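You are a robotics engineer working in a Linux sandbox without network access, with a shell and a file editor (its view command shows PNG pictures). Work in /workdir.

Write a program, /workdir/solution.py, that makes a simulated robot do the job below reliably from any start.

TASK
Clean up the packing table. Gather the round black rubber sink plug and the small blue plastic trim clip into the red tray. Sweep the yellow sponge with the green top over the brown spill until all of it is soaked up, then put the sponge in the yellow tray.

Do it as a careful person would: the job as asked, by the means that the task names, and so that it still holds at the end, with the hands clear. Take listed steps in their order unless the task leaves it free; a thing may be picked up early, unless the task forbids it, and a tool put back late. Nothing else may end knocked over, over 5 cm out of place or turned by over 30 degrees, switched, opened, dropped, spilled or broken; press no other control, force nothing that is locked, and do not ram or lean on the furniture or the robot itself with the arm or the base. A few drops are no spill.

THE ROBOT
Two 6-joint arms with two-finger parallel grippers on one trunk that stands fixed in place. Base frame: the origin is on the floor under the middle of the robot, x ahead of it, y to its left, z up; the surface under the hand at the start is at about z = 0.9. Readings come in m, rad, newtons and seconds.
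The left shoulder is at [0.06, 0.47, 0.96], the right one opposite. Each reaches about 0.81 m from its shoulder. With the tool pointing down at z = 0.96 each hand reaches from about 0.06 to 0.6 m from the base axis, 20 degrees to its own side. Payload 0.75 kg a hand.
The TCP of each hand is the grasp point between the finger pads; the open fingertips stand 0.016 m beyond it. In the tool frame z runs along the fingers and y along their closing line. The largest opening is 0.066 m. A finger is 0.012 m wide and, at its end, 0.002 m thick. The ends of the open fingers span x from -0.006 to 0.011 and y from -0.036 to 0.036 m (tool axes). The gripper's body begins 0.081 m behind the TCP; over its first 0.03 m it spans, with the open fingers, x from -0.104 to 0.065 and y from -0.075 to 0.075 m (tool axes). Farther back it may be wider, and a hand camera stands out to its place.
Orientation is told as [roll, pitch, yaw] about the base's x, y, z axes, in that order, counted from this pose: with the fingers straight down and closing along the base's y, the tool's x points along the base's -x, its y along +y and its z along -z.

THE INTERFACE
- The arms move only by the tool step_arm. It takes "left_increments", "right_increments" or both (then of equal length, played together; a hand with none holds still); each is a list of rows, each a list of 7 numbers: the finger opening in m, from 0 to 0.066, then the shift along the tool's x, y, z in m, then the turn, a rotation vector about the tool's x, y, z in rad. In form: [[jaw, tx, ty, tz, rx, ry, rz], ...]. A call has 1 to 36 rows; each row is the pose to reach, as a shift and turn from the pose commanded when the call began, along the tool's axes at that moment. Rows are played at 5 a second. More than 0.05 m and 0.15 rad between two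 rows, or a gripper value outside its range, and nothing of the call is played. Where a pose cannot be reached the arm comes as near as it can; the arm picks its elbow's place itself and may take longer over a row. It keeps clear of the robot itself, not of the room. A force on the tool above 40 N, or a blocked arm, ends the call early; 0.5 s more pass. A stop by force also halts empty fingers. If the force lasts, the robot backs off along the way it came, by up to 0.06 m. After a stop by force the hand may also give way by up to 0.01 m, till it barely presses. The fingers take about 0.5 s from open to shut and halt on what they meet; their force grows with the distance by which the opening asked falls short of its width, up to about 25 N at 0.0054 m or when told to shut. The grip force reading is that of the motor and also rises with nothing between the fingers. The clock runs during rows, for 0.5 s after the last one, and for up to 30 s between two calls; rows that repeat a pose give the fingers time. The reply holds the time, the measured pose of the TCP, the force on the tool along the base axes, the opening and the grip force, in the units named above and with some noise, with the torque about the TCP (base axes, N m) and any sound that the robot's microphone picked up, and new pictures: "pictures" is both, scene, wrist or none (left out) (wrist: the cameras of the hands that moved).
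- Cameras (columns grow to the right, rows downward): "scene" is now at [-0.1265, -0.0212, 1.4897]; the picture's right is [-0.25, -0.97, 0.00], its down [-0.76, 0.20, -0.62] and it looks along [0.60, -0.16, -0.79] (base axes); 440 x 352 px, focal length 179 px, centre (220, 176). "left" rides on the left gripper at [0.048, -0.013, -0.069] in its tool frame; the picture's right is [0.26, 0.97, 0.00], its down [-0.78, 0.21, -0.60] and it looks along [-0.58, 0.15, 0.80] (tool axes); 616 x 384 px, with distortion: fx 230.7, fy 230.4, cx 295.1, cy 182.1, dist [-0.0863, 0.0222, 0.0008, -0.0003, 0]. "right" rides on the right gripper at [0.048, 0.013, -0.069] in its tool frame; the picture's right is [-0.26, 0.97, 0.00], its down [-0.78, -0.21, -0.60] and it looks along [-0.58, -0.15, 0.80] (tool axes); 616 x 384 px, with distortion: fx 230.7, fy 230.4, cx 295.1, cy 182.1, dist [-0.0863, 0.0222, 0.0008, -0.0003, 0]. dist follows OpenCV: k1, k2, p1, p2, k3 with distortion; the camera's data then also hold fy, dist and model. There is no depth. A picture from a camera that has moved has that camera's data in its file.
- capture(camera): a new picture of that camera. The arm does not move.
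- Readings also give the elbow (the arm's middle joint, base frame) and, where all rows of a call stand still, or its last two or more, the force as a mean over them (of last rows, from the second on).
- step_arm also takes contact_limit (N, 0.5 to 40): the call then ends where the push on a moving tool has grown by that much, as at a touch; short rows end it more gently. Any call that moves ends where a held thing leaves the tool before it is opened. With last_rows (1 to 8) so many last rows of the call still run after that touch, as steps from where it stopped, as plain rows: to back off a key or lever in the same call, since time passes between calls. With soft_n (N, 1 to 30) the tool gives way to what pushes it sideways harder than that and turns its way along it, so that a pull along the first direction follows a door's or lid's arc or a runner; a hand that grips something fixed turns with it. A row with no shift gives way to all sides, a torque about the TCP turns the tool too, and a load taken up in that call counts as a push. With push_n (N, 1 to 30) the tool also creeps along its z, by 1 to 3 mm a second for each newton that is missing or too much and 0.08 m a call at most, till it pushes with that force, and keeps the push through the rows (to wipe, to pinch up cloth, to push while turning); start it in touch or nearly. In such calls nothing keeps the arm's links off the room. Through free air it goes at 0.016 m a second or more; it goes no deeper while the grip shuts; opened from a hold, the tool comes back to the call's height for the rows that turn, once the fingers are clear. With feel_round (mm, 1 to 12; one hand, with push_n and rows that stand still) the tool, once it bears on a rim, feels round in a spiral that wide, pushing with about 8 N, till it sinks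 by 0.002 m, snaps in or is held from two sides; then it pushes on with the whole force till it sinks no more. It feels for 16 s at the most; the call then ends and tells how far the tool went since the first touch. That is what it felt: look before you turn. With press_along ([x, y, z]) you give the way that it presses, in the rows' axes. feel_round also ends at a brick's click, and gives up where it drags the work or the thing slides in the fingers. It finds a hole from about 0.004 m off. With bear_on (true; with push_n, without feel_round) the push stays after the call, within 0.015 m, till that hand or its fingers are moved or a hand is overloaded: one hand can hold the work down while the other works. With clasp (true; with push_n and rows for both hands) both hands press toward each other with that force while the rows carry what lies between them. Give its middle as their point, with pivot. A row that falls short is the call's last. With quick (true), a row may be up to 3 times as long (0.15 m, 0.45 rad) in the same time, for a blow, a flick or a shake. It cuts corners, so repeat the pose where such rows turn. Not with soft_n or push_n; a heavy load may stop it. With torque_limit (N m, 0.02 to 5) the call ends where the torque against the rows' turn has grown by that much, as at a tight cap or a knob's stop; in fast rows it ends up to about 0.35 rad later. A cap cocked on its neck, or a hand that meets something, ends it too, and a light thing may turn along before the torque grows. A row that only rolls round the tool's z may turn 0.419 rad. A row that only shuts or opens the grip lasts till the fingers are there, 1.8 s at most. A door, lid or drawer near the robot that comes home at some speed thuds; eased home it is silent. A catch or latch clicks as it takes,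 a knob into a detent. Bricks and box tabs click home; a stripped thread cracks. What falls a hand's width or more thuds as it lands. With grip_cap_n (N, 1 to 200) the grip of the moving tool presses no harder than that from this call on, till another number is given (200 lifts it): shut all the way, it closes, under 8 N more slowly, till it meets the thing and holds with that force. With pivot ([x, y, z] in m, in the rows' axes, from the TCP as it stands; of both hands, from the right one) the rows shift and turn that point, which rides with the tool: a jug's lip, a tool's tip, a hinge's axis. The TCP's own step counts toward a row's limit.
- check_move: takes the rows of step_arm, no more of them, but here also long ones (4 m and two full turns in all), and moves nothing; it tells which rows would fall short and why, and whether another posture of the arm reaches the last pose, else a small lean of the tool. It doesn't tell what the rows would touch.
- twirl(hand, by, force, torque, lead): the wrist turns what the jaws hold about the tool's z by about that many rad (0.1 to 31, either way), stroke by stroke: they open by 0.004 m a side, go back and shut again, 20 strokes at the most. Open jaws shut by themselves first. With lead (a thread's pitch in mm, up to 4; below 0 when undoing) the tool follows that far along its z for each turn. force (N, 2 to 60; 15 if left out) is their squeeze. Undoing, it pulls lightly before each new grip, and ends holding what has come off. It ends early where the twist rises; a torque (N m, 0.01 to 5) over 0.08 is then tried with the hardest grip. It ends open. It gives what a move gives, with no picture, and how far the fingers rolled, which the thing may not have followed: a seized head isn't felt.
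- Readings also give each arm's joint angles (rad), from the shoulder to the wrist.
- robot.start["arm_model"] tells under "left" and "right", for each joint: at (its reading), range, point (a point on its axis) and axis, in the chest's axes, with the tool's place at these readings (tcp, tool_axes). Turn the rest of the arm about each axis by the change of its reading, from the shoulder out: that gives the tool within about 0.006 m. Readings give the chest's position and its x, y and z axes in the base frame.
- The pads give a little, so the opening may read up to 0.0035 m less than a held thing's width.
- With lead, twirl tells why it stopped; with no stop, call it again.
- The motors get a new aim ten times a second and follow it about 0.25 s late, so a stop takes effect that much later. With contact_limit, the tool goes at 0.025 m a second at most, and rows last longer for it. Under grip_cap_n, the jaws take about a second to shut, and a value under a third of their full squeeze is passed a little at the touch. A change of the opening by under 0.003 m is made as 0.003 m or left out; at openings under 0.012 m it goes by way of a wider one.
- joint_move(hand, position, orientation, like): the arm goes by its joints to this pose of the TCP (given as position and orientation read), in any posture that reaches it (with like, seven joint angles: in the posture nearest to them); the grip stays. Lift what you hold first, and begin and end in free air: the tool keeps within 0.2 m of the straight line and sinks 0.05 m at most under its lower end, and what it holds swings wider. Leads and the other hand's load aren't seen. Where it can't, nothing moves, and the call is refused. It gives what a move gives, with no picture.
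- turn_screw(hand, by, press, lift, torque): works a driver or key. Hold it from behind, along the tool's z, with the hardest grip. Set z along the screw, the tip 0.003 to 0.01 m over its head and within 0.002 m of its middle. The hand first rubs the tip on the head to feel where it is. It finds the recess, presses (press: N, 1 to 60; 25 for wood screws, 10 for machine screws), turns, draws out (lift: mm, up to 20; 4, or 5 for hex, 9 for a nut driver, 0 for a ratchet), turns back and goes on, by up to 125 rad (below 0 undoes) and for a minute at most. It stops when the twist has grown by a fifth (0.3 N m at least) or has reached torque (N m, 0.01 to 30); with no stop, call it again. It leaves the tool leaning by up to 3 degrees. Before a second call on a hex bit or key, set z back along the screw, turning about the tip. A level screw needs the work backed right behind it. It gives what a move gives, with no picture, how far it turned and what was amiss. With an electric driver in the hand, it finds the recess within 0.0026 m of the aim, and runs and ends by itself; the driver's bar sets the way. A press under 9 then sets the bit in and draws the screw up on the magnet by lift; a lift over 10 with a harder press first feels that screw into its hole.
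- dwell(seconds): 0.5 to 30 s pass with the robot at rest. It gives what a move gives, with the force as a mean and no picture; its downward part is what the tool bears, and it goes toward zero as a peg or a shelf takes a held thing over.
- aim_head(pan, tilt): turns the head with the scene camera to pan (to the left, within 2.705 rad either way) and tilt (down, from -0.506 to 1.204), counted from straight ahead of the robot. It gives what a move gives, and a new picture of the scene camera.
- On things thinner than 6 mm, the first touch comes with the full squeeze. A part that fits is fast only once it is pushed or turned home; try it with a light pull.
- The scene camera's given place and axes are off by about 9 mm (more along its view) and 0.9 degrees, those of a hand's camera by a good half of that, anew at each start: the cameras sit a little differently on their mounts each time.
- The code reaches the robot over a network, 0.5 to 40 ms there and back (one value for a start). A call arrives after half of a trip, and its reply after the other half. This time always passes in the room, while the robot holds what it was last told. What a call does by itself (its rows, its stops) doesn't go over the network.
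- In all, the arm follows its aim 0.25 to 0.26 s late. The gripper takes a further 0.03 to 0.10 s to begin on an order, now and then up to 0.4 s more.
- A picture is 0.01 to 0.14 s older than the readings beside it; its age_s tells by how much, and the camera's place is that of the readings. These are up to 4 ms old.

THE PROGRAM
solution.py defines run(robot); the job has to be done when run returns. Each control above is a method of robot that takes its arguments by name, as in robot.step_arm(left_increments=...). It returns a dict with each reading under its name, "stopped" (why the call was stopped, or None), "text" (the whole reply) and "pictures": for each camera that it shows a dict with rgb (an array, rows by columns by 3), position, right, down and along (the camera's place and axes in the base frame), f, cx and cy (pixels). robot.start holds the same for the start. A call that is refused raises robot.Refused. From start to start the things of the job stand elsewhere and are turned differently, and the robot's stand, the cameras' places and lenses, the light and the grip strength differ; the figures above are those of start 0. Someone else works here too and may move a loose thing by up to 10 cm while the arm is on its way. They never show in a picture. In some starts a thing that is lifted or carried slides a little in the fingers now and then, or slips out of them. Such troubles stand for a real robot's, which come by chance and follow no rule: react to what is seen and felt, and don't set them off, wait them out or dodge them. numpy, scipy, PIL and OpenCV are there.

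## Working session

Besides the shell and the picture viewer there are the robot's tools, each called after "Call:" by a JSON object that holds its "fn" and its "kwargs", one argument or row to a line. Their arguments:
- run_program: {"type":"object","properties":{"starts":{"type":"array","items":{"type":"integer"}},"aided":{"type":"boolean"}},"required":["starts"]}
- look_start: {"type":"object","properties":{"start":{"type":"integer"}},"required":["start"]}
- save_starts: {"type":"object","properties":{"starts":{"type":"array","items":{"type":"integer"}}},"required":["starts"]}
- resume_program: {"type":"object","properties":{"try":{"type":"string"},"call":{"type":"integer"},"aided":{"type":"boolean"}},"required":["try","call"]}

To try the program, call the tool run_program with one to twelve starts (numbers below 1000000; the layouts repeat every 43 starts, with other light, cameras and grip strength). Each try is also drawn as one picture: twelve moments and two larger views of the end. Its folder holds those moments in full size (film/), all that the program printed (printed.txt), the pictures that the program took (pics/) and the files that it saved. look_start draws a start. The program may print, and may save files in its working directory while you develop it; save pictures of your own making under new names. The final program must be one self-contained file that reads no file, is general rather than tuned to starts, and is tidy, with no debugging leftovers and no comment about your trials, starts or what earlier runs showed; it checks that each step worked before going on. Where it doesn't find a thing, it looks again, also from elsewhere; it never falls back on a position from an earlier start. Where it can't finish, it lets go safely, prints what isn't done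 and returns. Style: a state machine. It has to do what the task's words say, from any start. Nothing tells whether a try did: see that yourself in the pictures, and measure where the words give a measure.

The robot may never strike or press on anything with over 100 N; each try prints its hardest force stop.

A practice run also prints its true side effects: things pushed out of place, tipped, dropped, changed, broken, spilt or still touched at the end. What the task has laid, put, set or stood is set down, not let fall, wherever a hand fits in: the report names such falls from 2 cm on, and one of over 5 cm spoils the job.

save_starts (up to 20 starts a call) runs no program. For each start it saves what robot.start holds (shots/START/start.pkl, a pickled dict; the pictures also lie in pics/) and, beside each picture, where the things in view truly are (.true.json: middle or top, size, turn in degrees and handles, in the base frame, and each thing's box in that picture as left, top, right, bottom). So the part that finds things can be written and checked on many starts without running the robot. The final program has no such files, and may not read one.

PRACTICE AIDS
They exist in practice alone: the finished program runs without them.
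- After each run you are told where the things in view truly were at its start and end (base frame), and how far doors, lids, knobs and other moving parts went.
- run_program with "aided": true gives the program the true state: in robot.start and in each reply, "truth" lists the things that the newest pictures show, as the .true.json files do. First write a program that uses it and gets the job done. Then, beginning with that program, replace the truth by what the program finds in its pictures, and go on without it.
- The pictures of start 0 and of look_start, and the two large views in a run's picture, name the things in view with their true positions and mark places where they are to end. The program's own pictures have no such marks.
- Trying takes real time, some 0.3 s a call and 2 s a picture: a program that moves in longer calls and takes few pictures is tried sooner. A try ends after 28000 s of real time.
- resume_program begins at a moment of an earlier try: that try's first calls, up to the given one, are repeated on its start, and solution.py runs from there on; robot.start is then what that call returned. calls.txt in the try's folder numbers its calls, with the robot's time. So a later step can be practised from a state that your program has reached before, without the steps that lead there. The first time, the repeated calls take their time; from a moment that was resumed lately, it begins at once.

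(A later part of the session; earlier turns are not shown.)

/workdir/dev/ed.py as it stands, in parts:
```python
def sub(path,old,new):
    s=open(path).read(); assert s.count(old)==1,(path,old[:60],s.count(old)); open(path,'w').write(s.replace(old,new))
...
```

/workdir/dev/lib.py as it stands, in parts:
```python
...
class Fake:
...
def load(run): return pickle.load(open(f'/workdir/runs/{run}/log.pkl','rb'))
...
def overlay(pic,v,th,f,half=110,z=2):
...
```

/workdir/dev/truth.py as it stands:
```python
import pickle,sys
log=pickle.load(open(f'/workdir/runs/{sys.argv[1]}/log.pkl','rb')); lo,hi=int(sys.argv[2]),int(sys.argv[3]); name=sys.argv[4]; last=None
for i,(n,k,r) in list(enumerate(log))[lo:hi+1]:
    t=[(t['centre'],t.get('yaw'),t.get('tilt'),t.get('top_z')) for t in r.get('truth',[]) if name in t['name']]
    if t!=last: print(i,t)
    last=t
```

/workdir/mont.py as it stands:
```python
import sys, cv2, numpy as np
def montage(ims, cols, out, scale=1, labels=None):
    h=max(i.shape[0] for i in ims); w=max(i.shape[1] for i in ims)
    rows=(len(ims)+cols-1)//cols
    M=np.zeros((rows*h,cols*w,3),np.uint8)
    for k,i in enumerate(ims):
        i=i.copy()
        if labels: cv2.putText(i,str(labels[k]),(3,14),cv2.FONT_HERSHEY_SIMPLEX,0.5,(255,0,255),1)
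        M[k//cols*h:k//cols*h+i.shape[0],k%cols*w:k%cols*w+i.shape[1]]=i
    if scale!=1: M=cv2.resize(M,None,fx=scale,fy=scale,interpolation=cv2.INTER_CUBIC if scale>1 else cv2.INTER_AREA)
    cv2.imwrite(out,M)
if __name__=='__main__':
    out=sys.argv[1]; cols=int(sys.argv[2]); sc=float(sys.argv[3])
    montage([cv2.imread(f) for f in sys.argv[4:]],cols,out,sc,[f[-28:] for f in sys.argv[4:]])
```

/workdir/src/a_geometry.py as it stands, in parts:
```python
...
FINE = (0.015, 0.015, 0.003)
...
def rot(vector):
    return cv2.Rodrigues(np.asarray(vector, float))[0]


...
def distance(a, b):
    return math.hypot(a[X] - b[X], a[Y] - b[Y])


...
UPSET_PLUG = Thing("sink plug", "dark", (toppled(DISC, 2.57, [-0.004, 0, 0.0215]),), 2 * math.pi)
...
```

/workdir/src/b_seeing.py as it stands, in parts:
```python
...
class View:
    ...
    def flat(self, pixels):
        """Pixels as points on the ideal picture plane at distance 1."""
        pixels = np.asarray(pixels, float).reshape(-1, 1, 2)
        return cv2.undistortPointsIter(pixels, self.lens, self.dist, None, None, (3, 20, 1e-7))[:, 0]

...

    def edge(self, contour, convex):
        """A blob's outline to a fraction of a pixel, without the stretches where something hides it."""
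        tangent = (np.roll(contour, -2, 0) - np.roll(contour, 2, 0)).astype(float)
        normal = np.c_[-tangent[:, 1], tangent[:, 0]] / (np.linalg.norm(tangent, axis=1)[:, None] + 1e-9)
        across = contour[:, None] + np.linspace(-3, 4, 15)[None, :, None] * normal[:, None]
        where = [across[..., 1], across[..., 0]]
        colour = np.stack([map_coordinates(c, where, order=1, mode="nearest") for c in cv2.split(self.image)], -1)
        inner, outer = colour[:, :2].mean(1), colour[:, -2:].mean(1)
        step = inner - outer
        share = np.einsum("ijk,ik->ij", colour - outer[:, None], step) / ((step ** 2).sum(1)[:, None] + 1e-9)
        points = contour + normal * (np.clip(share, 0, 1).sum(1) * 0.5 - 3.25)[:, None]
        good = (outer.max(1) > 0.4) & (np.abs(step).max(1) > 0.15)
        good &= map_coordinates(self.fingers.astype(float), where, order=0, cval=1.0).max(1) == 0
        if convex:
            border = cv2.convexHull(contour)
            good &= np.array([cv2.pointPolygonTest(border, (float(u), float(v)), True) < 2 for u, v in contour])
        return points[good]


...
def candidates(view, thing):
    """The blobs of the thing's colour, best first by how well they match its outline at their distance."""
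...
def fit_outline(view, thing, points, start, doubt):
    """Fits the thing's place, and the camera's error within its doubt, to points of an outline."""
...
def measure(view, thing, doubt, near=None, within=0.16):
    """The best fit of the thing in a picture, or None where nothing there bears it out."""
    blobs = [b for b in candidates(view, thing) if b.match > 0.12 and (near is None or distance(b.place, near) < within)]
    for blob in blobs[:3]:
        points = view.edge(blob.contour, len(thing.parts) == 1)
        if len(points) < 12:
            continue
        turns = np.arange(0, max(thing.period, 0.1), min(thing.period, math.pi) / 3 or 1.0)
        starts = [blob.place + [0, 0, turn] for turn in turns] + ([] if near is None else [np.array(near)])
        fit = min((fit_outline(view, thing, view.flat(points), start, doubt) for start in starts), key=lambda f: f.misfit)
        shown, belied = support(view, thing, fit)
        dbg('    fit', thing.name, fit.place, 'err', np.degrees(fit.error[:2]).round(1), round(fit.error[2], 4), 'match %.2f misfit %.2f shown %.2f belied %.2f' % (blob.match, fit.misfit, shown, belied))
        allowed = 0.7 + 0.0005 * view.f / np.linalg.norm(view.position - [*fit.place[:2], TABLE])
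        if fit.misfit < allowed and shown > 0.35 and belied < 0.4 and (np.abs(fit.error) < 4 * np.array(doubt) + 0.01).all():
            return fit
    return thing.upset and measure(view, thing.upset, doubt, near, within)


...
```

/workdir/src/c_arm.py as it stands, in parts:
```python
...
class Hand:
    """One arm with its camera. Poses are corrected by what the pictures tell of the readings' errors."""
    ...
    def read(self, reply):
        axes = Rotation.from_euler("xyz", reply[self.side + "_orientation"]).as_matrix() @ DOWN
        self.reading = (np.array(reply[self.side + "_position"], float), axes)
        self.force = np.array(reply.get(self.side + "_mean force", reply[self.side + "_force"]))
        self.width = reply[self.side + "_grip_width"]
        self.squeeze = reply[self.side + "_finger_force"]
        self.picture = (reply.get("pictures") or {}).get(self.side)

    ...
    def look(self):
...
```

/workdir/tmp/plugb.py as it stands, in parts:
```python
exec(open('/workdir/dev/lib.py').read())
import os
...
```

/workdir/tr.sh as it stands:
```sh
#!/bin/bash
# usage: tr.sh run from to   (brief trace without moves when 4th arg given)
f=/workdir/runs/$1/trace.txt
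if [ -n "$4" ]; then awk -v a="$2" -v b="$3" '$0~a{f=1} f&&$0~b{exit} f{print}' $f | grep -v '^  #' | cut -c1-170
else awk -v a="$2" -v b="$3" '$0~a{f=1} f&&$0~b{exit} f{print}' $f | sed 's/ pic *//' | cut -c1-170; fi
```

```bash
cd /workdir; cat dev/exp19.py; cat dev/pics.py; ls runs/047_start48 runs/047_start48/pics | head -60; ./tr.sh 047_start48 'STATE' 'zzzz' b | tail -60
```

```text
_sd=plan_set_down
def run(robot):
    global plan_set_down
    job=Job(robot); job.goals=[PLUG,CLIP]
    rng=np.random.default_rng(int(robot.start['left_position'][0]*1e4)+SEED); n=Counter()
    def plan_set_down(hand,part,grip,ahead,opening,tray,obs,nb):
        n[part]+=1
        if n[part]>1: return _sd(hand,part,grip,ahead,opening,tray,obs,nb)
        a=tray[2]+math.pi/4+rng.integers(4)*math.pi/2
        r=0.04*1.414 if part is PLUG else 0.052*1.414
        xy=tray[:2]+r*heading(a); b=hand.bearing(xy); yaw=b+wrap(a-b+math.pi/2,math.pi)
        print(part.name,'corner at %.0f'%math.degrees(wrap(a-b)))
        return hand.within_reach(pointing(xy,0.044,yaw,0.1),0.02)
    job.run()
import sys,pickle,cv2,numpy as np; sys.path.insert(0,'/workdir')
from mont import montage
run=sys.argv[1]; cols=int(sys.argv[2]); sc=float(sys.argv[3]); log=pickle.load(open(f'/workdir/runs/{run}/log.pkl','rb'))
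idx=[]
for a in sys.argv[4:]:
    if '-' in a: lo,hi=a.split('-'); idx+=range(int(lo),min(int(hi)+1,len(log)))
    else: idx.append(int(a))
ims=[];lab=[]
for i in idx:
    for c,p in (log[i][2].get('pictures') or {}).items(): ims.append(np.ascontiguousarray(p['rgb'][...,::-1])); lab.append(f'{i} {c}')
montage(ims,cols,'/workdir/tmp/a.png',sc,lab); print(lab)
runs/047_start48:
calls.txt
film
film.png
log.pkl
pics
printed.txt
solution.py
trace.txt

runs/047_start48/pics:
000_left.json
000_left.png
000_right.json
000_right.png
000_scene.json
000_scene.png
001_left.json
001_left.png
002_right.json
002_right.png
004_scene.json
004_scene.png
005_left.json
005_left.png
006_left.json
006_left.png
008_left.json
008_left.png
009_left.json
009_left.png
021_left.json
021_left.png
038_left.json
038_left.png
069_left.json
069_left.png
070_left.json
070_left.png
099_left.json
099_left.png
100_left.json
100_left.png
102_left.json
102_left.png
103_left.json
103_left.png
104_left.json
104_left.png
106_left.json
106_left.png
107_left.json
107_left.png
108_left.json
108_left.png
110_left.json
110_left.png
111_left.json
111_left.png
112_left.json
    see red tray  [0.4371 0.0742 2.9123] twist [ 2.7 -3.2 -0. ] rise 0.0058
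    in tray sink plug [ 0.4906 -0.0077  0.    ] 0.73 beyond 0.0258
STATE PUSH_PART_IN
    choose: slack 0.0350 room 0.0745 cost 0.0023
    lowered, off [-0.0013 -0.0012 -0.0009  0.     -0.0008 -0.005 ]
STATE FIND_PART
    fit red tray [0.4135 0.1101 2.9093] err [-1.   0.8] -0.0031 match 0.76 misfit 0.25 shown 0.93 belied 0.00
    see red tray  [0.4135 0.1101 2.9093] twist [ 1.6 -2.3 -0. ] rise 0.0028
    fit red tray [0.4115 0.1112 1.3384] err [0.6 0.7] 0.0016 match 0.91 misfit 0.32 shown 0.93 belied 0.01
    see red tray  [0.4115 0.1112 1.3384] twist [ 2.2 -1.6 -0.1] rise 0.0044
    in tray sink plug [0.4561 0.0474 0.    ] 0.75 beyond 0.0142
STATE PUSH_PART_IN
    choose: slack 0.0350 room 0.1004 cost 0.0014
    lowered, off [ 0.0007  0.0002 -0.0022 -0.0001  0.0011  0.0051]
STATE FIND_PART
    fit red tray [0.3953 0.1376 1.355 ] err [-1.5 -1.2] -0.0012 match 0.82 misfit 0.28 shown 0.91 belied 0.00
    see red tray  [0.3953 0.1376 1.355 ] twist [ 0.7 -2.8 -0. ] rise 0.0032
    in tray sink plug [0.4283 0.0946 0.    ] 0.91 beyond -0.0013
STATE FIND_PART
    fit red tray [0.3924 0.1364 1.3596] err [-0.4  0.9] 0.0002 match 0.96 misfit 0.26 shown 0.91 belied 0.00
    see red tray  [0.3924 0.1364 1.3596] twist [ 0.3 -1.9 -0. ] rise 0.0034
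SETBACK the trim clip is nowhere to be seen
STATE FIND_PART
    fit red tray [0.392  0.136  2.9303] err [-0.2  0.1] 0.0002 match 0.96 misfit 0.29 shown 0.91 belied 0.00
    see red tray  [0.392  0.136  2.9303] twist [ 0.2 -1.8 -0. ] rise 0.0036
SETBACK the trim clip is nowhere to be seen
STATE FIND_PART
    fit red tray [0.3918 0.1363 1.3596] err [0.1 0.1] -0.0 match 0.96 misfit 0.29 shown 0.91 belied 0.01
    see red tray  [0.3918 0.1363 1.3596] twist [ 0.2 -1.7 -0. ] rise 0.0036
SETBACK the trim clip is nowhere to be seen
STATE FIND_PART
    fit red tray [0.3944 0.1349 1.3599] err [-0.4 -0.9] -0.0005 match 0.96 misfit 0.29 shown 0.91 belied 0.01
    see red tray  [0.3944 0.1349 1.3599] twist [-0.2 -2.6  0. ] rise 0.0030
SETBACK the trim clip is nowhere to be seen
STATE FIND_PART
    fit red tray [0.3924 0.1362 2.9301] err [0.4 0.7] 0.0005 match 0.96 misfit 0.27 shown 0.91 belied 0.00
    see red tray  [0.3924 0.1362 2.9301] twist [ 0.2 -1.9 -0. ] rise 0.0035
SETBACK the trim clip is nowhere to be seen
STATE FIND_PART
    fit red tray [0.3914 0.1364 1.3595] err [0.1 0.3] 0.0001 match 0.96 misfit 0.31 shown 0.91 belied 0.01
    see red tray  [0.3914 0.1364 1.3595] twist [ 0.4 -1.6 -0. ] rise 0.0036
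SETBACK the trim clip is nowhere to be seen
STATE FIND_PART
    fit red tray [0.3915 0.1363 1.3601] err [-0.2  0. ] -0.0001 match 0.96 misfit 0.31 shown 0.91 belied 0.01
    see red tray  [0.3915 0.1363 1.3601] twist [ 0.1 -1.6 -0. ] rise 0.0035
SETBACK the trim clip is nowhere to be seen
STATE FIND_PART
    fit red tray [0.3913 0.1364 1.3591] err [0.2 0.1] 0.0 match 0.96 misfit 0.33 shown 0.91 belied 0.00
    see red tray  [0.3913 0.1364 1.3591] twist [ 0.3 -1.5 -0. ] rise 0.0035
SETBACK the trim clip is nowhere to be seen
STATE FIND_PART
    fit red tray [0.3951 0.1349 1.3606] err [-0.6 -1.4] -0.0005 match 0.96 misfit 0.33 shown 0.91 belied 0.01
    see red tray  [0.3951 0.1349 1.3606] twist [-0.3 -2.9  0. ] rise 0.0030
SETBACK the trim clip is nowhere to be seen
STATE FIND_PART
    fit red tray [0.3925 0.1361 2.9297] err [0.4 1. ] 0.0005 match 0.96 misfit 0.25 shown 0.91 belied 0.01
    see red tray  [0.3925 0.1361 2.9297] twist [ 0.1 -1.9 -0. ] rise 0.0035
SETBACK the trim clip is nowhere to be seen
STATE FIND_PART
STATE WITHDRAW
```

```bash
cd /workdir; python3 dev/pics.py 047_start48 3 0.8 100-116; python3 dev/truth.py 047_start48 100 100 clip; cat dev/proxy.py dev/lib.py
```

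```text
['100 left', '101 left', '102 left', '103 left', '104 left', '105 left', '106 left', '107 left', '108 left', '109 left', '110 left', '111 left', '112 left', '113 left', '114 left', '115 left', '116 left']
100 []


import pickle as _pk
np.set_printoptions(precision=4,suppress=True,linewidth=220)
_trace=[]
def dbg(*a): _trace.append(' '.join(str(x) for x in a))
class Proxy:
    def __init__(s,robot): s._r=robot; s.start=robot.start; s.Refused=robot.Refused; s.log=[('start',{},dict(robot.start))]
    def __getattr__(s,n):
        f=getattr(s._r,n)
        def g(**k):
            r=f(**k); s.log.append((n,k,dict(r)))
            side='left' if 'left_increments' in k else 'right' if 'right_increments' in k else None
            if side:
                ex={a:b for a,b in k.items() if 'incr' not in a}
                short=[r[a] for a in r if 'out of reach' in a or 'sound' in a or 'hear' in a]
                dbg(f"  #{len(s.log)-1} {side[0]} t={r['t']:.1f} n={len(k[side+'_increments'])} p={r[side+'_position']} o={r[side+'_orientation']} F={r.get(side+'_mean force',r[side+'_force'])} w={r[side+'_grip_width']} ff={r[side+'_finger_force']} {'pic' if ex.pop('pictures',0) else ''} {ex or ''} {r['stopped'] or ''} {short or ''}")
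            else: dbg(f"  #{len(s.log)-1} {n} {k}")
            return r
        return g
    def dump(s):
        _pk.dump(s.log,open('log.pkl','wb')); open('trace.txt','w').write('\n'.join(_trace)+'\n')
_main=run
def run(robot):
    p=Proxy(robot)
    try: _main(p)
    finally: p.dump()
import sys,pickle,glob; sys.path.insert(0,'/workdir')
for f in sorted(glob.glob('/workdir/src/[a-z]_*.py')): exec(compile(open(f).read(),f,'exec'))
from mont import montage
np.set_printoptions(precision=4,suppress=True,linewidth=200)
def dbg(*a): pass
class Fake:
    def __init__(s,log): s.start=log[0][2]
def load(run): return pickle.load(open(f'/workdir/runs/{run}/log.pkl','rb'))
def true(r,thing):
    for t in r.get('truth',[]):
        if t['name']==thing.name or (t['name']=='parts tray' and 'tray' in thing.name and abs(t['size'][0]-2*thing.size[0])<0.003):
            return np.r_[t['centre'][:2],np.radians(t.get('yaw',0))]
S=(0,1,2,4,5,6,7,8,9,10,11,12)
def overlay(pic,v,th,f,half=110,z=2):
    b=min(candidates(v,th)[:3],key=lambda b:distance(b.place,f.place)); u,w=b.contour.mean(0).astype(int)
    im=np.ascontiguousarray(np.pad(pic['rgb'],((half,half),(half,half),(0,0)))[w:w+2*half,u:u+2*half,::-1]); im=cv2.resize(im,None,fx=z,fy=z,interpolation=cv2.INTER_CUBIC)
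    for part in th.placed(f.place):
        sil=v.silhouette(part,f.error); px=cv2.projectPoints(np.c_[sil,np.ones(len(sil))],np.zeros(3),np.zeros(3),v.lens,v.dist)[0][:,0]
        cv2.polylines(im,[np.round(((px-[u-half,w-half])+0.5)*z-0.5).astype(np.int32)],True,(0,0,255),1)
    for e in v.edge(b.contour,len(th.parts)==1): cv2.circle(im,tuple(np.round((e-[u-half,w-half]+0.5)*z-0.5).astype(int)),0,(255,0,0))
    return im
```

View /workdir/tmp/a.png

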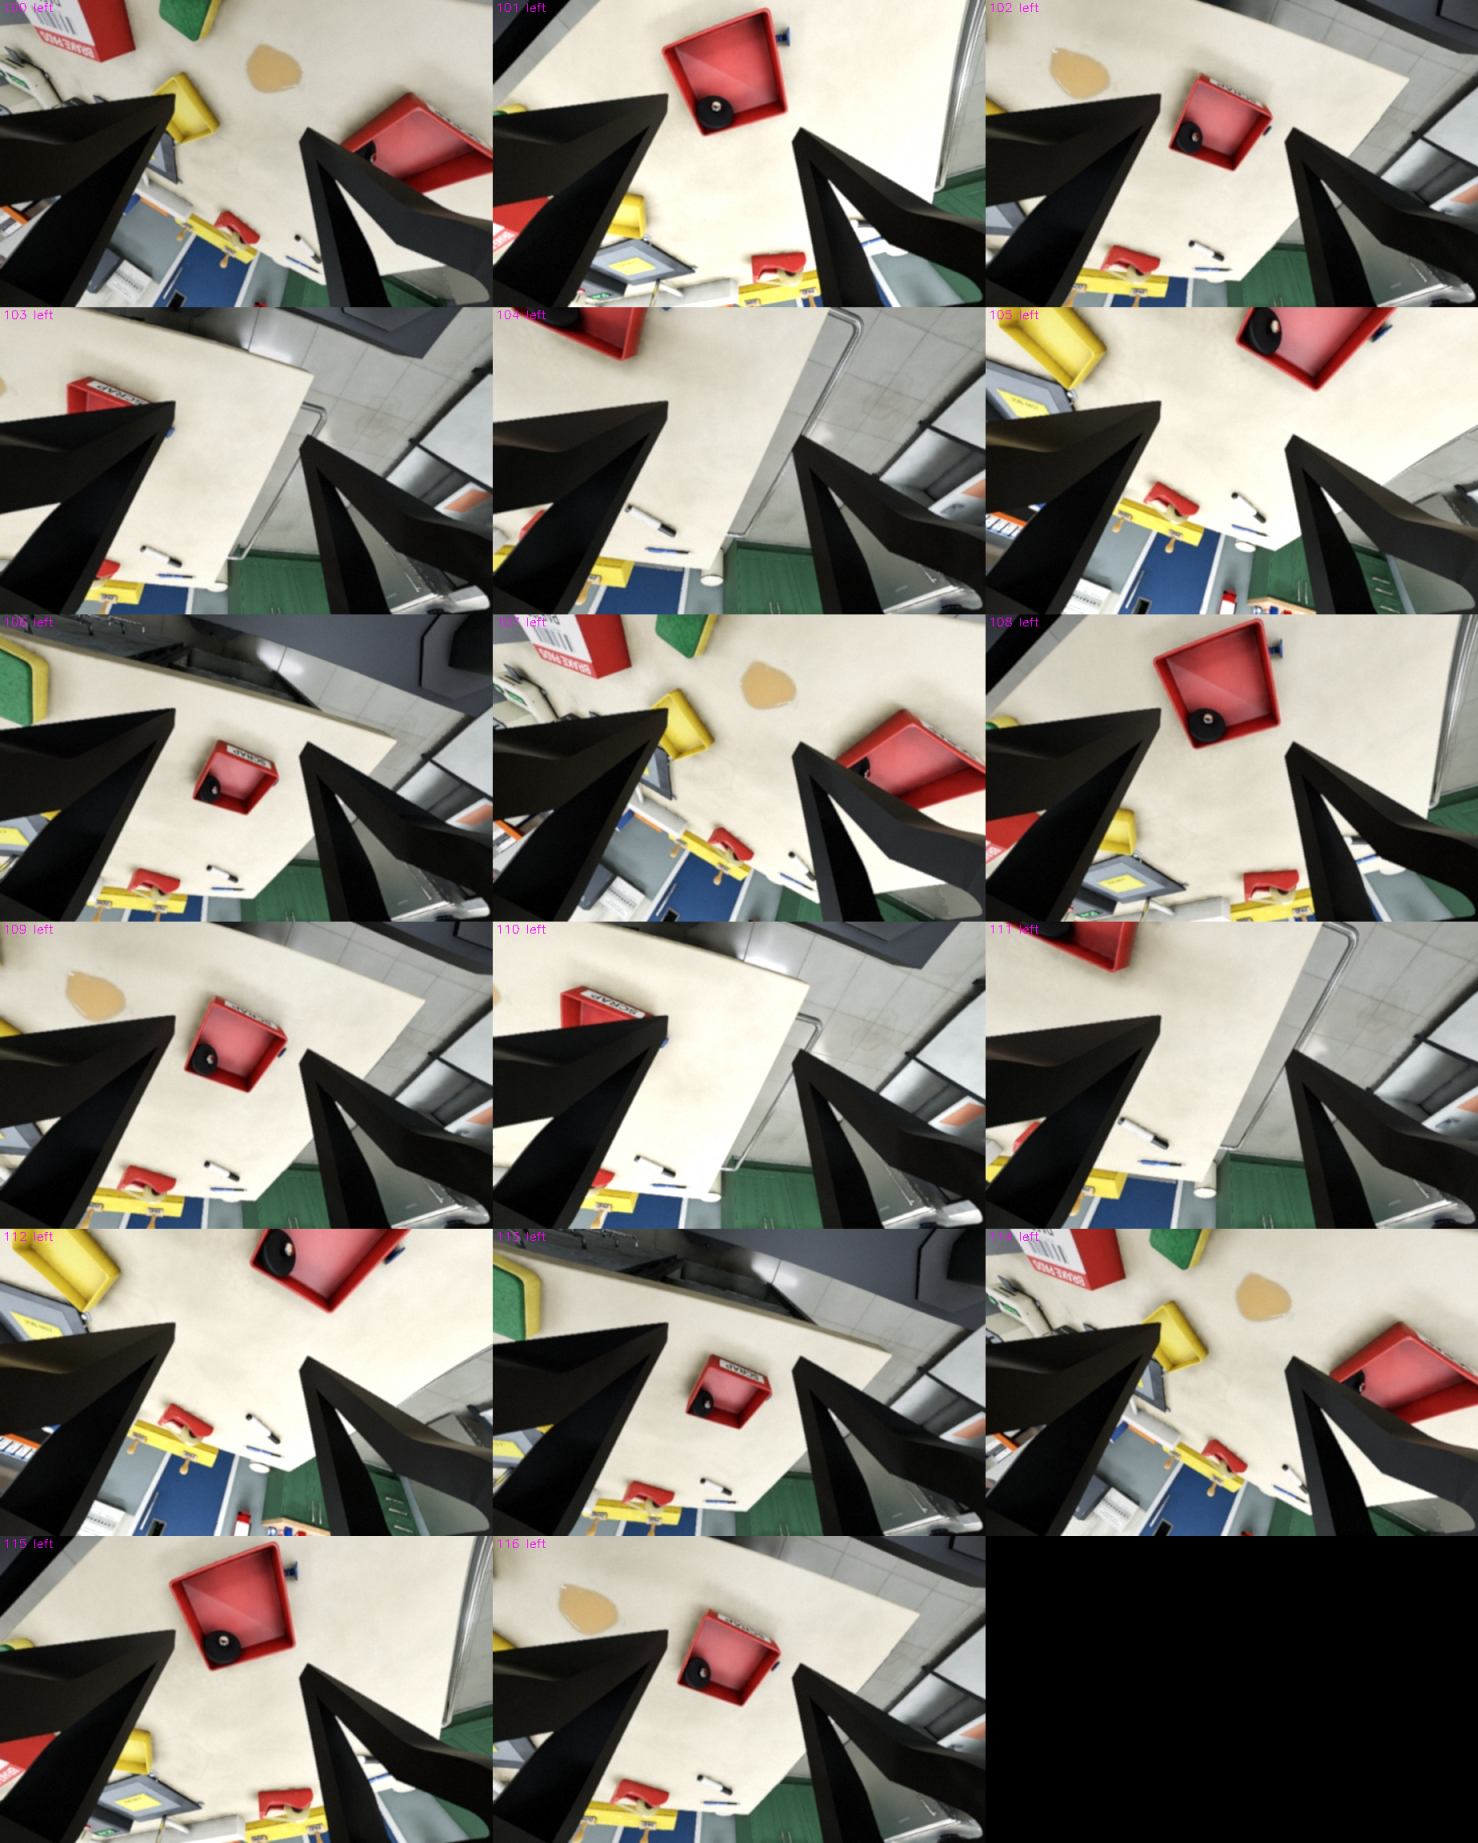

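```bash
cd /workdir; ./tr.sh 047_start50 'STATE' 'zzzz' | grep -v '^  #.* l t=.*w=0.0[0-5]' | sed -n 1,60p | cut -c1-150; cat dev/truth.py
```

```text
STATE SURVEY
  #1 l t=4.4 n=19 p=[0.2217, 0.4716, 1.1189] o=[-0.016, -0.004, -0.493] F=[7.83, -0.43, 5.79] w=0.0659 ff=0.0
    calibrate left 2 [-0.0069 -0.0002 -0.0008] 0.0002
  #2 r t=8.3 n=17 p=[0.2221, -0.4711, 1.1382] o=[0.016, -0.004, 0.496] F=[9.3, 0.53, 8.43] w=0.0659 ff=0.0
    calibrate right 2 [-0.0086 -0.0064  0.0032] 0.0002
  #3 aim_head {'pan': 0.0, 'tilt': 0.8}
    head {'red tray': array([0.4418, 0.0556, 0.    ]), 'yellow tray': array([ 0.5664, -0.1514,  0.1745]), 'sponge': array([ 0.3271, -0.2626,  0.1745])
STATE FIND_PART
  #4 l t=13.9 n=19 p=[0.4057, 0.0956, 1.085] o=[-0.003, -0.206, -0.821] F=[-13.01, 14.59, -10.27] w=0.0659 ff=0.1
    calibrate left 3 [-0.0068 -0.0006 -0.001 ] 0.0003
    fit red tray [0.4787 0.047  1.6255] err [2.3 0. ] 0.0024 match 0.95 misfit 0.25 shown 1.00 belied 0.00
    see red tray  [0.4787 0.047  1.6255] twist [2.3 0.  0. ] rise 0.0024
    calibrate left 4 [-0.0068 -0.0006 -0.001 ] 0.0003
  #5 l t=16.4 n=9 p=[0.4759, 0.1767, 1.0462] o=[-0.04, -0.089, -0.611] F=[-18.77, 12.43, -9.52] w=0.0659 ff=0.1
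    calibrate left 5 [-0.0066 -0.0002 -0.001 ] 0.0002
    fit sink plug [0.5303 0.1636 1.2436] err [-0.   0.2] -0.0016 match 0.98 misfit 0.23 shown 0.91 belied 0.09
    see sink plug  [0.5303 0.1636 1.2436] twist [ 2.3  0.2 -0. ] rise 0.0008
STATE PICK_PART
    choose: slack 0.0350 room 0.0159 cost 0.0015
  #6 l t=19.1 n=10 p=[0.5263, 0.1672, 0.9977] o=[0.033, -0.195, -1.075] F=[-21.4, 12.0, -6.9] w=0.0659 ff=0.0
    fit sink plug [0.5283 0.1606 1.2796] err [-0.2 -0.3] -0.0005 match 0.98 misfit 0.12 shown 0.93 belied 0.07
    see sink plug  [0.5283 0.1606 1.2796] twist [ 2.1 -0.   0. ] rise 0.0004
    choose: slack 0.0350 room 0.0133 cost 0.0015
  #7 l t=20.9 n=5 p=[0.5283, 0.1637, 0.9554] o=[-0.029, -0.086, -1.075] F=[11.7, -7.1, 5.5] w=0.0659 ff=0.2
    fit sink plug [0.5279 0.1605 1.2816] err [-0.2  0.1] 0.0011 match 0.96 misfit 0.11 shown 0.96 belied 0.04
    see sink plug  [0.5279 0.1605 1.2816] twist [1.9 0.  0. ] rise 0.0015
  #8 l t=21.6 n=1 p=[0.5283, 0.1637, 0.9552] o=[-0.029, -0.086, -1.075] F=[10.99, -6.07, 5.42] w=0.0659 ff=0.2
  #9 l t=22.7 n=3 p=[0.5265, 0.1604, 0.9281] o=[-0.013, -0.087, -1.082] F=[24.7, -14.81, 1.8] w=0.0659 ff=0.0
  #10 l t=23.9 n=3 p=[0.5261, 0.1614, 0.923] o=[-0.01, -0.084, -1.086] F=[10.15, -6.15, -1.9] w=0.0659 ff=0.1
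  #11 l t=25.0 n=3 p=[0.5281, 0.1601, 0.9268] o=[-0.005, -0.094, -1.087] F=[-11.68, 7.29, -4.93] w=0.0659 ff=0.1
  #12 l t=26.1 n=3 p=[0.5277, 0.1601, 0.9269] o=[-0.009, -0.091, -1.088] F=[-20.52, 12.93, -4.0] w=0.0659 ff=0.0
  #13 l t=27.2 n=3 p=[0.5287, 0.1608, 0.9187] o=[-0.018, -0.082, -1.08] F=[-16.92, 9.8, -1.79] w=0.0659 ff=0.1
  #14 l t=28.3 n=3 p=[0.5297, 0.1603, 0.918] o=[-0.015, -0.087, -1.08] F=[3.15, -2.49, 6.66] w=0.0659 ff=0.1
  #15 l t=29.4 n=3 p=[0.5302, 0.1602, 0.9178] o=[-0.014, -0.089, -1.075] F=[10.53, -7.27, 13.82] w=0.0655 ff=0.1
  #16 l t=30.3 n=2 p=[0.5301, 0.1603, 0.9179] o=[-0.015, -0.089, -1.075] F=[-3.7, 0.7, 5.9] w=0.0655 ff=0.0
    lowered, off [ 0.0024 -0.0006  0.0031  0.0079  0.0092  0.0009]
STATE SET_DOWN_PART
    fit red tray [0.4773 0.0464 0.0645] err [0.4 0.4] -0.0001 match 0.42 misfit 0.12 shown 0.38 belied 0.02
    see red tray  [0.4773 0.0464 0.0645] twist [ 2.3  0.5 -0. ] rise 0.0014
    lowered, off [ 0.     -0.0029  0.0076 -0.0044  0.009   0.0226]
  #31 l t=53.6 n=1 p=[0.5249, 0.0099, 1.0234] o=[0.681, -0.164, -2.292] F=[17.0, -15.22, 2.38] w=0.0657 ff=0.1
STATE FIND_PART
  #32 l t=59.1 n=25 p=[0.435, 0.0887, 1.065] o=[-0.03, -0.271, -0.789] F=[17.69, -18.5, 7.23] w=0.0657 ff=0.0
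    fit red tray [0.4768 0.0506 1.6247] err [1.3 0. ] 0.0015 match 0.94 misfit 0.30 shown 1.00 belied 0.00
    see red tray  [0.4768 0.0506 1.6247] twist [ 3.7  0.5 -0. ] rise 0.0029
  #33 l t=63.5 n=19 p=[0.2222, 0.4717, 1.1162] o=[-0.07, -0.047, -0.494] F=[8.71, -0.22, 6.51] w=0.0657 ff=0.0
  #34 aim_head {'pan': 0.0, 'tilt': 0.8}
  #35 l t=69.3 n=21 p=[0.4996, 0.0562, 1.0315] o=[-0.054, -0.494, -0.73] F=[-15.79, 14.59, -6.99] w=0.0657 ff=0.1
    fit sink plug [ 0.5935 -0.0187  0.0637] err [-2.  -0.6] 0.0023 match 0.71 misfit 3.32 shown 0.83 belied 0.17
    fit sink plug [ 0.5783 -0.0045  1.6944] err [-0.4  0.2] -0.0014 match 0.89 misfit 1.01 shown 0.92 belied 0.08
    see sink plug UPSET [ 0.5783 -0.0045  1.6944] twist [ 3.2  0.7 -0. ] rise 0.0015
STATE PICK_PART
    choose: slack 0.0204 room -0.0058 cost 0.0119
  #36 l t=72.3 n=10 p=[0.5524, 0.04, 0.9848] o=[-0.026, -0.738, -1.031] F=[-0.8, -0.6, 4.0] w=0.0657 ff=0.1
    fit sink plug [ 0.587  -0.0264  0.1869] err [-3.5 -0.6] 0.0019 match 0.80 misfit 3.78 shown 0.88 belied 0.12
    fit sink plug [0.5671 0.016  1.5972] err [5.6 0. ] -0.0093 match 0.80 misfit 1.85 shown 0.76 belied 0.24
SETBACK the sink plug is not where it was
  #37 l t=73.6 n=2 p=[0.551, 0.0406, 0.9974] o=[-0.035, -0.726, -1.03] F=[-17.4, 11.8, -5.5] w=0.0657 ff=0.0
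STATE FIND_PART
  #38 l t=76.1 n=10 p=[0.4362, 0.094, 1.0623] o=[-0.039, -0.251, -0.782] F=[1.95, -1.5, -6.37] w=0.0657 ff=0.0
import pickle,sys
log=pickle.load(open(f'/workdir/runs/{sys.argv[1]}/log.pkl','rb')); lo,hi=int(sys.argv[2]),int(sys.argv[3]); name=sys.argv[4]; last=None
for i,(n,k,r) in list(enumerate(log))[lo:hi+1]:
    t=[(t['centre'],t.get('yaw'),t.get('tilt'),t.get('top_z')) for t in r.get('truth',[]) if name in t['name']]
    if t!=last: print(i,t)
    last=t
```

```bash
cd /workdir; python3 dev/pics.py 047_start50 2 1.2 32 35 36 39; python3 dev/truth.py 047_start50 20 60 plug; python3 - <<'E'
import pickle
log=pickle.load(open('/workdir/runs/047_start50/log.pkl','rb'))
print([t for t in log[35][2].get('truth',[]) if 'plug' in t['name']])
E
```

```text
['32 left', '35 left', '36 left', '39 left']
20 [([0.526, 0.014, 1.03], -92.0, 38, None)]
21 [([0.527, 0.017, 0.985], -90.0, 24, None)]
22 [([0.53, 0.014, 0.967], -90.0, 28, None)]
23 [([0.527, 0.017, 0.958], -91.0, 27, None)]
24 [([0.525, 0.016, 0.96], -91.0, 27, None)]
25 [([0.527, 0.014, 0.964], -91.0, 27, None)]
26 [([0.527, 0.014, 0.958], -90.0, 26, None)]
27 [([0.527, 0.011, 0.956], -88.0, 26, None)]
28 [([0.526, 0.012, 0.956], -88.0, 26, None)]
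29 [([0.564, 0.008, 0.911], -156.0, 148, None)]
30 [([0.573, 0.002, 0.911], -174.0, 147, None)]
49 [([0.591, 0.009, 0.911], 156.0, 147, None)]
50 [([0.591, 0.009, 0.911], 155.0, 147, None)]
[{'name': 'sink plug', 'centre': [0.573, 0.002, 0.911], 'size': [0.047, 0.047, 0.021], 'yaw': -174.0, 'tilt': 147, 'foot_top_z': [0.888, 0.935]}]
```

View /workdir/tmp/a.png

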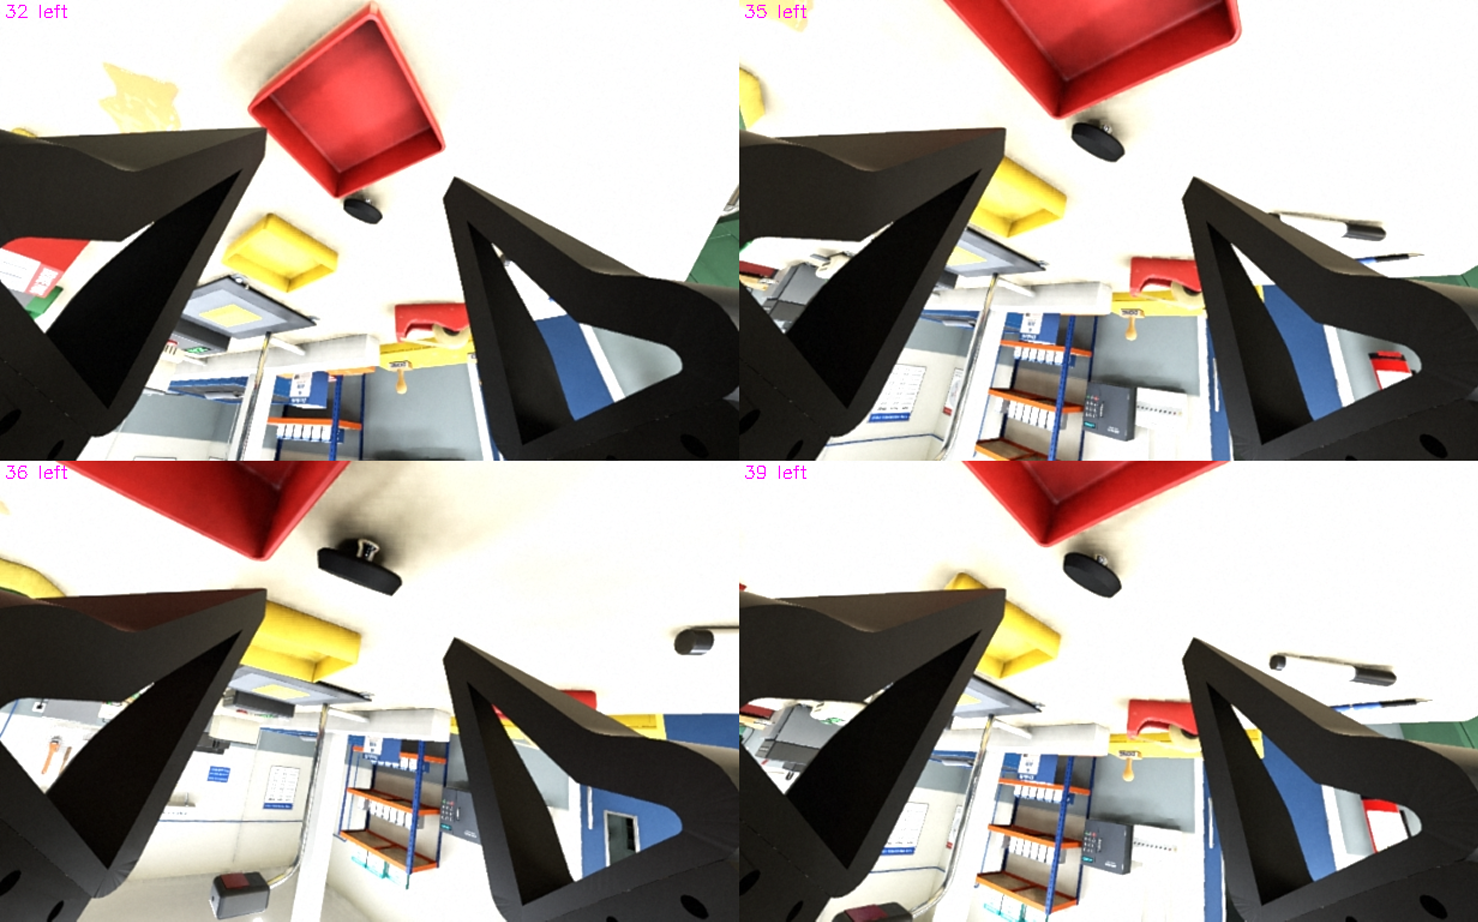

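```bash
cd /workdir; cat > tmp/t1.py <<'E'
exec(open('/workdir/dev/lib.py').read())
log=load('047_start50'); h=Hand(Fake(log),'left')
for i in (4,5): h.read(log[i][2]); h.look()
h.twist=rot(np.radians([3.2,0.7,0])); h.rise=0.0015
ims=[]
for i in (35,36,39):
    h.read(log[i][2]); v=h.look()
    b=[b for b in candidates(v,UPSET_PLUG) if distance(b.place,[0.573,0])<0.06][0]; print(i,b.place,b.match)
    pts=v.edge(b.contour,True); fs=[]
    for yaw in np.arange(0,6.28,0.3):
        f=fit_outline(v,UPSET_PLUG,v.flat(pts),np.r_[b.place[:2],yaw],FINE); fs.append(f); print('  %.1f'%yaw,f.place,np.degrees(f.error[:2]).round(1),round(f.misfit,2))
    ims.append(overlay(h.picture,v,UPSET_PLUG,min(fs,key=lambda f:f.misfit),half=60,z=4))
montage(ims,3,'/workdir/tmp/a.png',1,['']*3)
E
python3 tmp/t1.py
```

```text
35 [ 0.5761 -0.004   1.7453] 0.8884994480947791
  0.0 [ 0.5773 -0.0048  1.6977] [-0.4  0.1] 0.99
  0.3 [ 0.5772 -0.0048  1.6981] [-0.4  0.1] 0.99
  0.6 [ 0.5772 -0.0048  1.6985] [-0.4  0.1] 0.99
  0.9 [ 0.5772 -0.0048  1.6988] [-0.4  0.1] 0.98
  1.2 [ 0.5771 -0.0048  1.7012] [-0.4  0.1] 0.97
  1.5 [ 0.5772 -0.0048  1.6995] [-0.4  0.1] 0.98
  1.8 [ 0.5772 -0.0048  1.6997] [-0.3  0.1] 0.98
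  2.1 [ 0.5771 -0.0048  1.7024] [-0.4  0.1] 0.97
  2.4 [ 0.577  -0.0048  1.7052] [-0.3  0.1] 0.97
  2.7 [ 0.577  -0.0048  1.7055] [-0.3  0.1] 0.97
  3.0 [ 0.577  -0.0048  1.7059] [-0.3  0.1] 0.97
  3.3 [ 0.577  -0.0048  1.7063] [-0.3  0.1] 0.97
  3.6 [ 0.577  -0.0047  1.7067] [-0.3  0.1] 0.98
  3.9 [0.5661 0.004  3.7075] [-0.7  1.4] 5.42
  4.2 [ 0.5892 -0.0147  5.0586] [-0.4 -0.6] 4.41
  4.5 [ 0.5915 -0.0176  6.1357] [-0.8 -1.2] 3.99
  4.8 [ 0.5904 -0.0151  5.1944] [-0.6 -0.7] 4.42
  5.1 [ 0.5912 -0.0173  6.1355] [-0.8 -1.1] 3.95
  5.4 [ 0.5903 -0.015   5.1944] [-0.6 -0.7] 4.42
  5.7 [ 0.5913 -0.0175  6.1355] [-0.8 -1.2] 3.97
  6.0 [ 0.5773 -0.0048  7.9806] [-0.4  0.1] 0.99
36 [ 0.5742 -0.0012  1.0472] 0.795187214990455
  0.0 [0.5662 0.0167 1.6017] [5.5 0. ] 1.9
  0.3 [0.5668 0.0163 1.5968] [5.6 0. ] 1.89
  0.6 [0.5669 0.0163 1.5969] [5.6 0. ] 1.88
  0.9 [0.566  0.0167 1.6033] [5.4 0.1] 1.89
  1.2 [0.5669 0.0163 1.5969] [5.6 0. ] 1.88
  1.5 [0.5668 0.0163 1.5967] [5.6 0. ] 1.88
  1.8 [0.5669 0.0163 1.5969] [5.6 0. ] 1.88
  2.1 [0.566  0.0167 1.6034] [5.4 0. ] 1.89
  2.4 [0.566  0.0168 1.6042] [5.4 0.1] 1.88
  2.7 [0.566  0.0168 1.6043] [5.4 0.1] 1.88
  3.0 [0.566  0.0168 1.6052] [5.4 0.1] 1.87
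  3.3 [0.5661 0.0168 1.6126] [5.6 0.2] 1.82
  3.6 [ 0.5872 -0.0248  4.663 ] [-1.5 -0.4] 8.59
  3.9 [ 0.5853 -0.0198  5.4579] [-0.6 -0.4] 7.8
  4.2 [ 0.5847 -0.0177  5.4701] [-0.5 -0.4] 7.5
  4.5 [ 0.5845 -0.0172  5.4706] [-0.4 -0.5] 7.3
  4.8 [ 0.5855 -0.0185  4.9502] [-0.8 -0.1] 8.26
  5.1 [0.5758 0.0041 7.4084] [ 2.4 -1. ] 3.93
  5.4 [0.5676 0.0159 7.8714] [ 5.7 -0. ] 1.88
  5.7 [0.5672 0.0161 7.876 ] [5.7 0. ] 1.83
  6.0 [0.5662 0.0166 7.884 ] [5.5 0. ] 1.91
39 [ 0.5768 -0.0053  1.7453] 0.904536988593979
  0.0 [ 0.5791 -0.0062  1.8489] [-0.4 -0.3] 0.66
  0.3 [ 0.579  -0.0062  1.8493] [-0.4 -0.3] 0.66
  0.6 [ 0.579  -0.0062  1.8492] [-0.4 -0.3] 0.66
  0.9 [ 0.579  -0.0062  1.8492] [-0.4 -0.3] 0.66
  1.2 [ 0.5791 -0.0062  1.8491] [-0.4 -0.3] 0.66
  1.5 [ 0.5791 -0.0062  1.8491] [-0.4 -0.3] 0.66
  1.8 [ 0.5791 -0.0062  1.8492] [-0.4 -0.3] 0.66
  2.1 [ 0.5791 -0.0062  1.8494] [-0.4 -0.3] 0.66
  2.4 [ 0.5791 -0.0062  1.8495] [-0.4 -0.3] 0.66
  2.7 [ 0.579  -0.0062  1.8496] [-0.4 -0.3] 0.66
  3.0 [ 0.579  -0.0062  1.8499] [-0.4 -0.3] 0.66
  3.3 [ 0.5791 -0.0062  1.851 ] [-0.4 -0.3] 0.66
  3.6 [0.5647 0.0045 3.368 ] [-0.3  2. ] 5.4
  3.9 [0.5713 0.0014 3.9485] [-0.9  0.7] 4.65
  4.2 [ 0.5811 -0.0083  4.4905] [-1.1  0.1] 4.92
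  4.5 [ 0.5892 -0.0141  5.1492] [-0.8 -0.7] 4.94
  4.8 [ 0.5891 -0.0133  5.2424] [-0.7 -0.8] 5.33
  5.1 [ 0.5889 -0.0141  5.1478] [-0.8 -0.6] 4.96
  5.4 [0.5782 0.0012 5.1173] [-0.4 -0.5] 4.45
  5.7 [ 0.5889 -0.0132  5.2425] [-0.7 -0.8] 5.34
  6.0 [ 0.5901 -0.0161  5.8079] [-0.7 -0.9] 4.6
```

View /workdir/tmp/a.png

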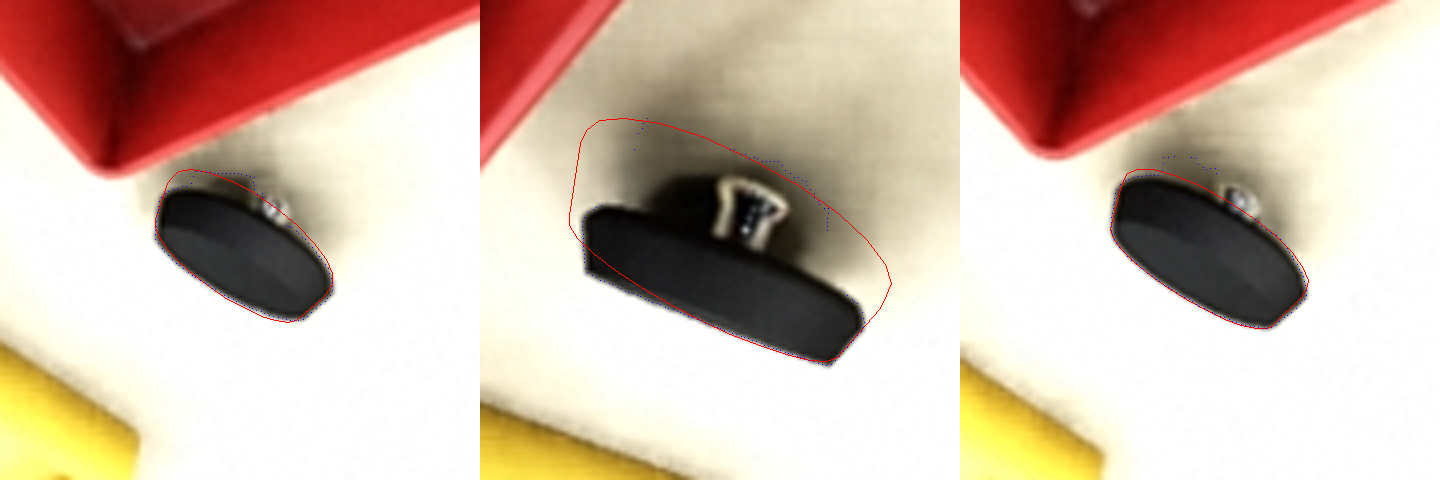

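```bash
cd /workdir; rm -rf tmp/src_ctx7; cp -r src tmp/src_ctx7; cat dev/ed.py; python3 - <<'E'
exec(open('/workdir/dev/ed.py').read())
sub(B,'''    def edge(self, contour, convex):
        """A blob's outline to a fraction of a pixel, without the stretches where something hides it."""''','''    def edge(self, contour, convex, contrast=0.15):
        """A blob's outline to a fraction of a pixel, without the stretches where it is hidden or fades into shadow."""''')
sub(B,"(np.abs(step).max(1) > 0.15)","(np.abs(step).max(1) > contrast)")
sub(B,"points = view.edge(blob.contour, len(thing.parts) == 1)",'points = view.edge(blob.contour, len(thing.parts) == 1, 0.33 if thing.colour == "dark" else 0.15)')
E
sed -i 's/pts=v.edge(b.contour,True)/pts=v.edge(b.contour,True,0.33)/; s/np.arange(0,6.28,0.3)/np.arange(0,6.28,1.05)/' tmp/t1.py; python3 tmp/t1.py
```

```text
def sub(path,old,new):
    s=open(path).read(); assert s.count(old)==1,(path,old[:60],s.count(old)); open(path,'w').write(s.replace(old,new))
def between(path,a,b,new):
    s=open(path).read(); i=s.index(a); j=s.index(b,i) if b else len(s); open(path,'w').write(s[:i]+new+s[j:])
A='/workdir/src/a_geometry.py'; J='/workdir/src/e_job.py'; P='/workdir/src/d_planning.py'; B='/workdir/src/b_seeing.py'; C='/workdir/src/c_arm.py'
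35 [ 0.5761 -0.004   1.7453] 0.8884994480947791
  0.0 [ 0.5771 -0.0051  1.696 ] [-0.5  0.1] 0.99
  1.1 [ 0.5784 -0.0055  1.8139] [-0.4  0. ] 0.6
  2.1 [ 0.5785 -0.0055  1.8173] [-0.4  0. ] 0.61
  3.2 [ 0.5785 -0.0055  1.8186] [-0.4  0. ] 0.61
  4.2 [0.5719 0.0039 4.9635] [-0.3 -0. ] 3.36
  5.2 [0.5738 0.003  5.2409] [-0.3 -0.2] 2.92
36 [ 0.5742 -0.0012  1.0472] 0.795187214990455
  0.0 [ 0.5557  0.0293 -0.6431] [ 0.2 -0.5] 3.65
  1.1 [ 0.5761 -0.0034  1.9125] [-1.3 -0. ] 0.31
  2.1 [ 0.5761 -0.0036  1.9147] [-1.4 -0. ] 0.34
  3.2 [ 0.5761 -0.0036  1.9154] [-1.4 -0. ] 0.34
  4.2 [0.5556 0.0316 4.8387] [1.7 0.3] 3.3
  5.2 [0.5555 0.0316 4.8401] [1.7 0.3] 3.3
39 [ 0.5768 -0.0053  1.7453] 0.904536988593979
  0.0 [ 0.5798 -0.0064  1.8917] [-0.4 -0.5] 0.41
  1.1 [ 0.5787 -0.0067  1.9145] [-0.6 -0. ] 0.42
  2.1 [ 0.5787 -0.0067  1.9152] [-0.6 -0. ] 0.42
  3.2 [ 0.5787 -0.0067  1.9159] [-0.7 -0. ] 0.42
  4.2 [0.5696 0.0047 5.1618] [-0.3 -0.2] 3.39
  5.2 [0.5695 0.0048 5.1636] [-0.3 -0.1] 3.4
```

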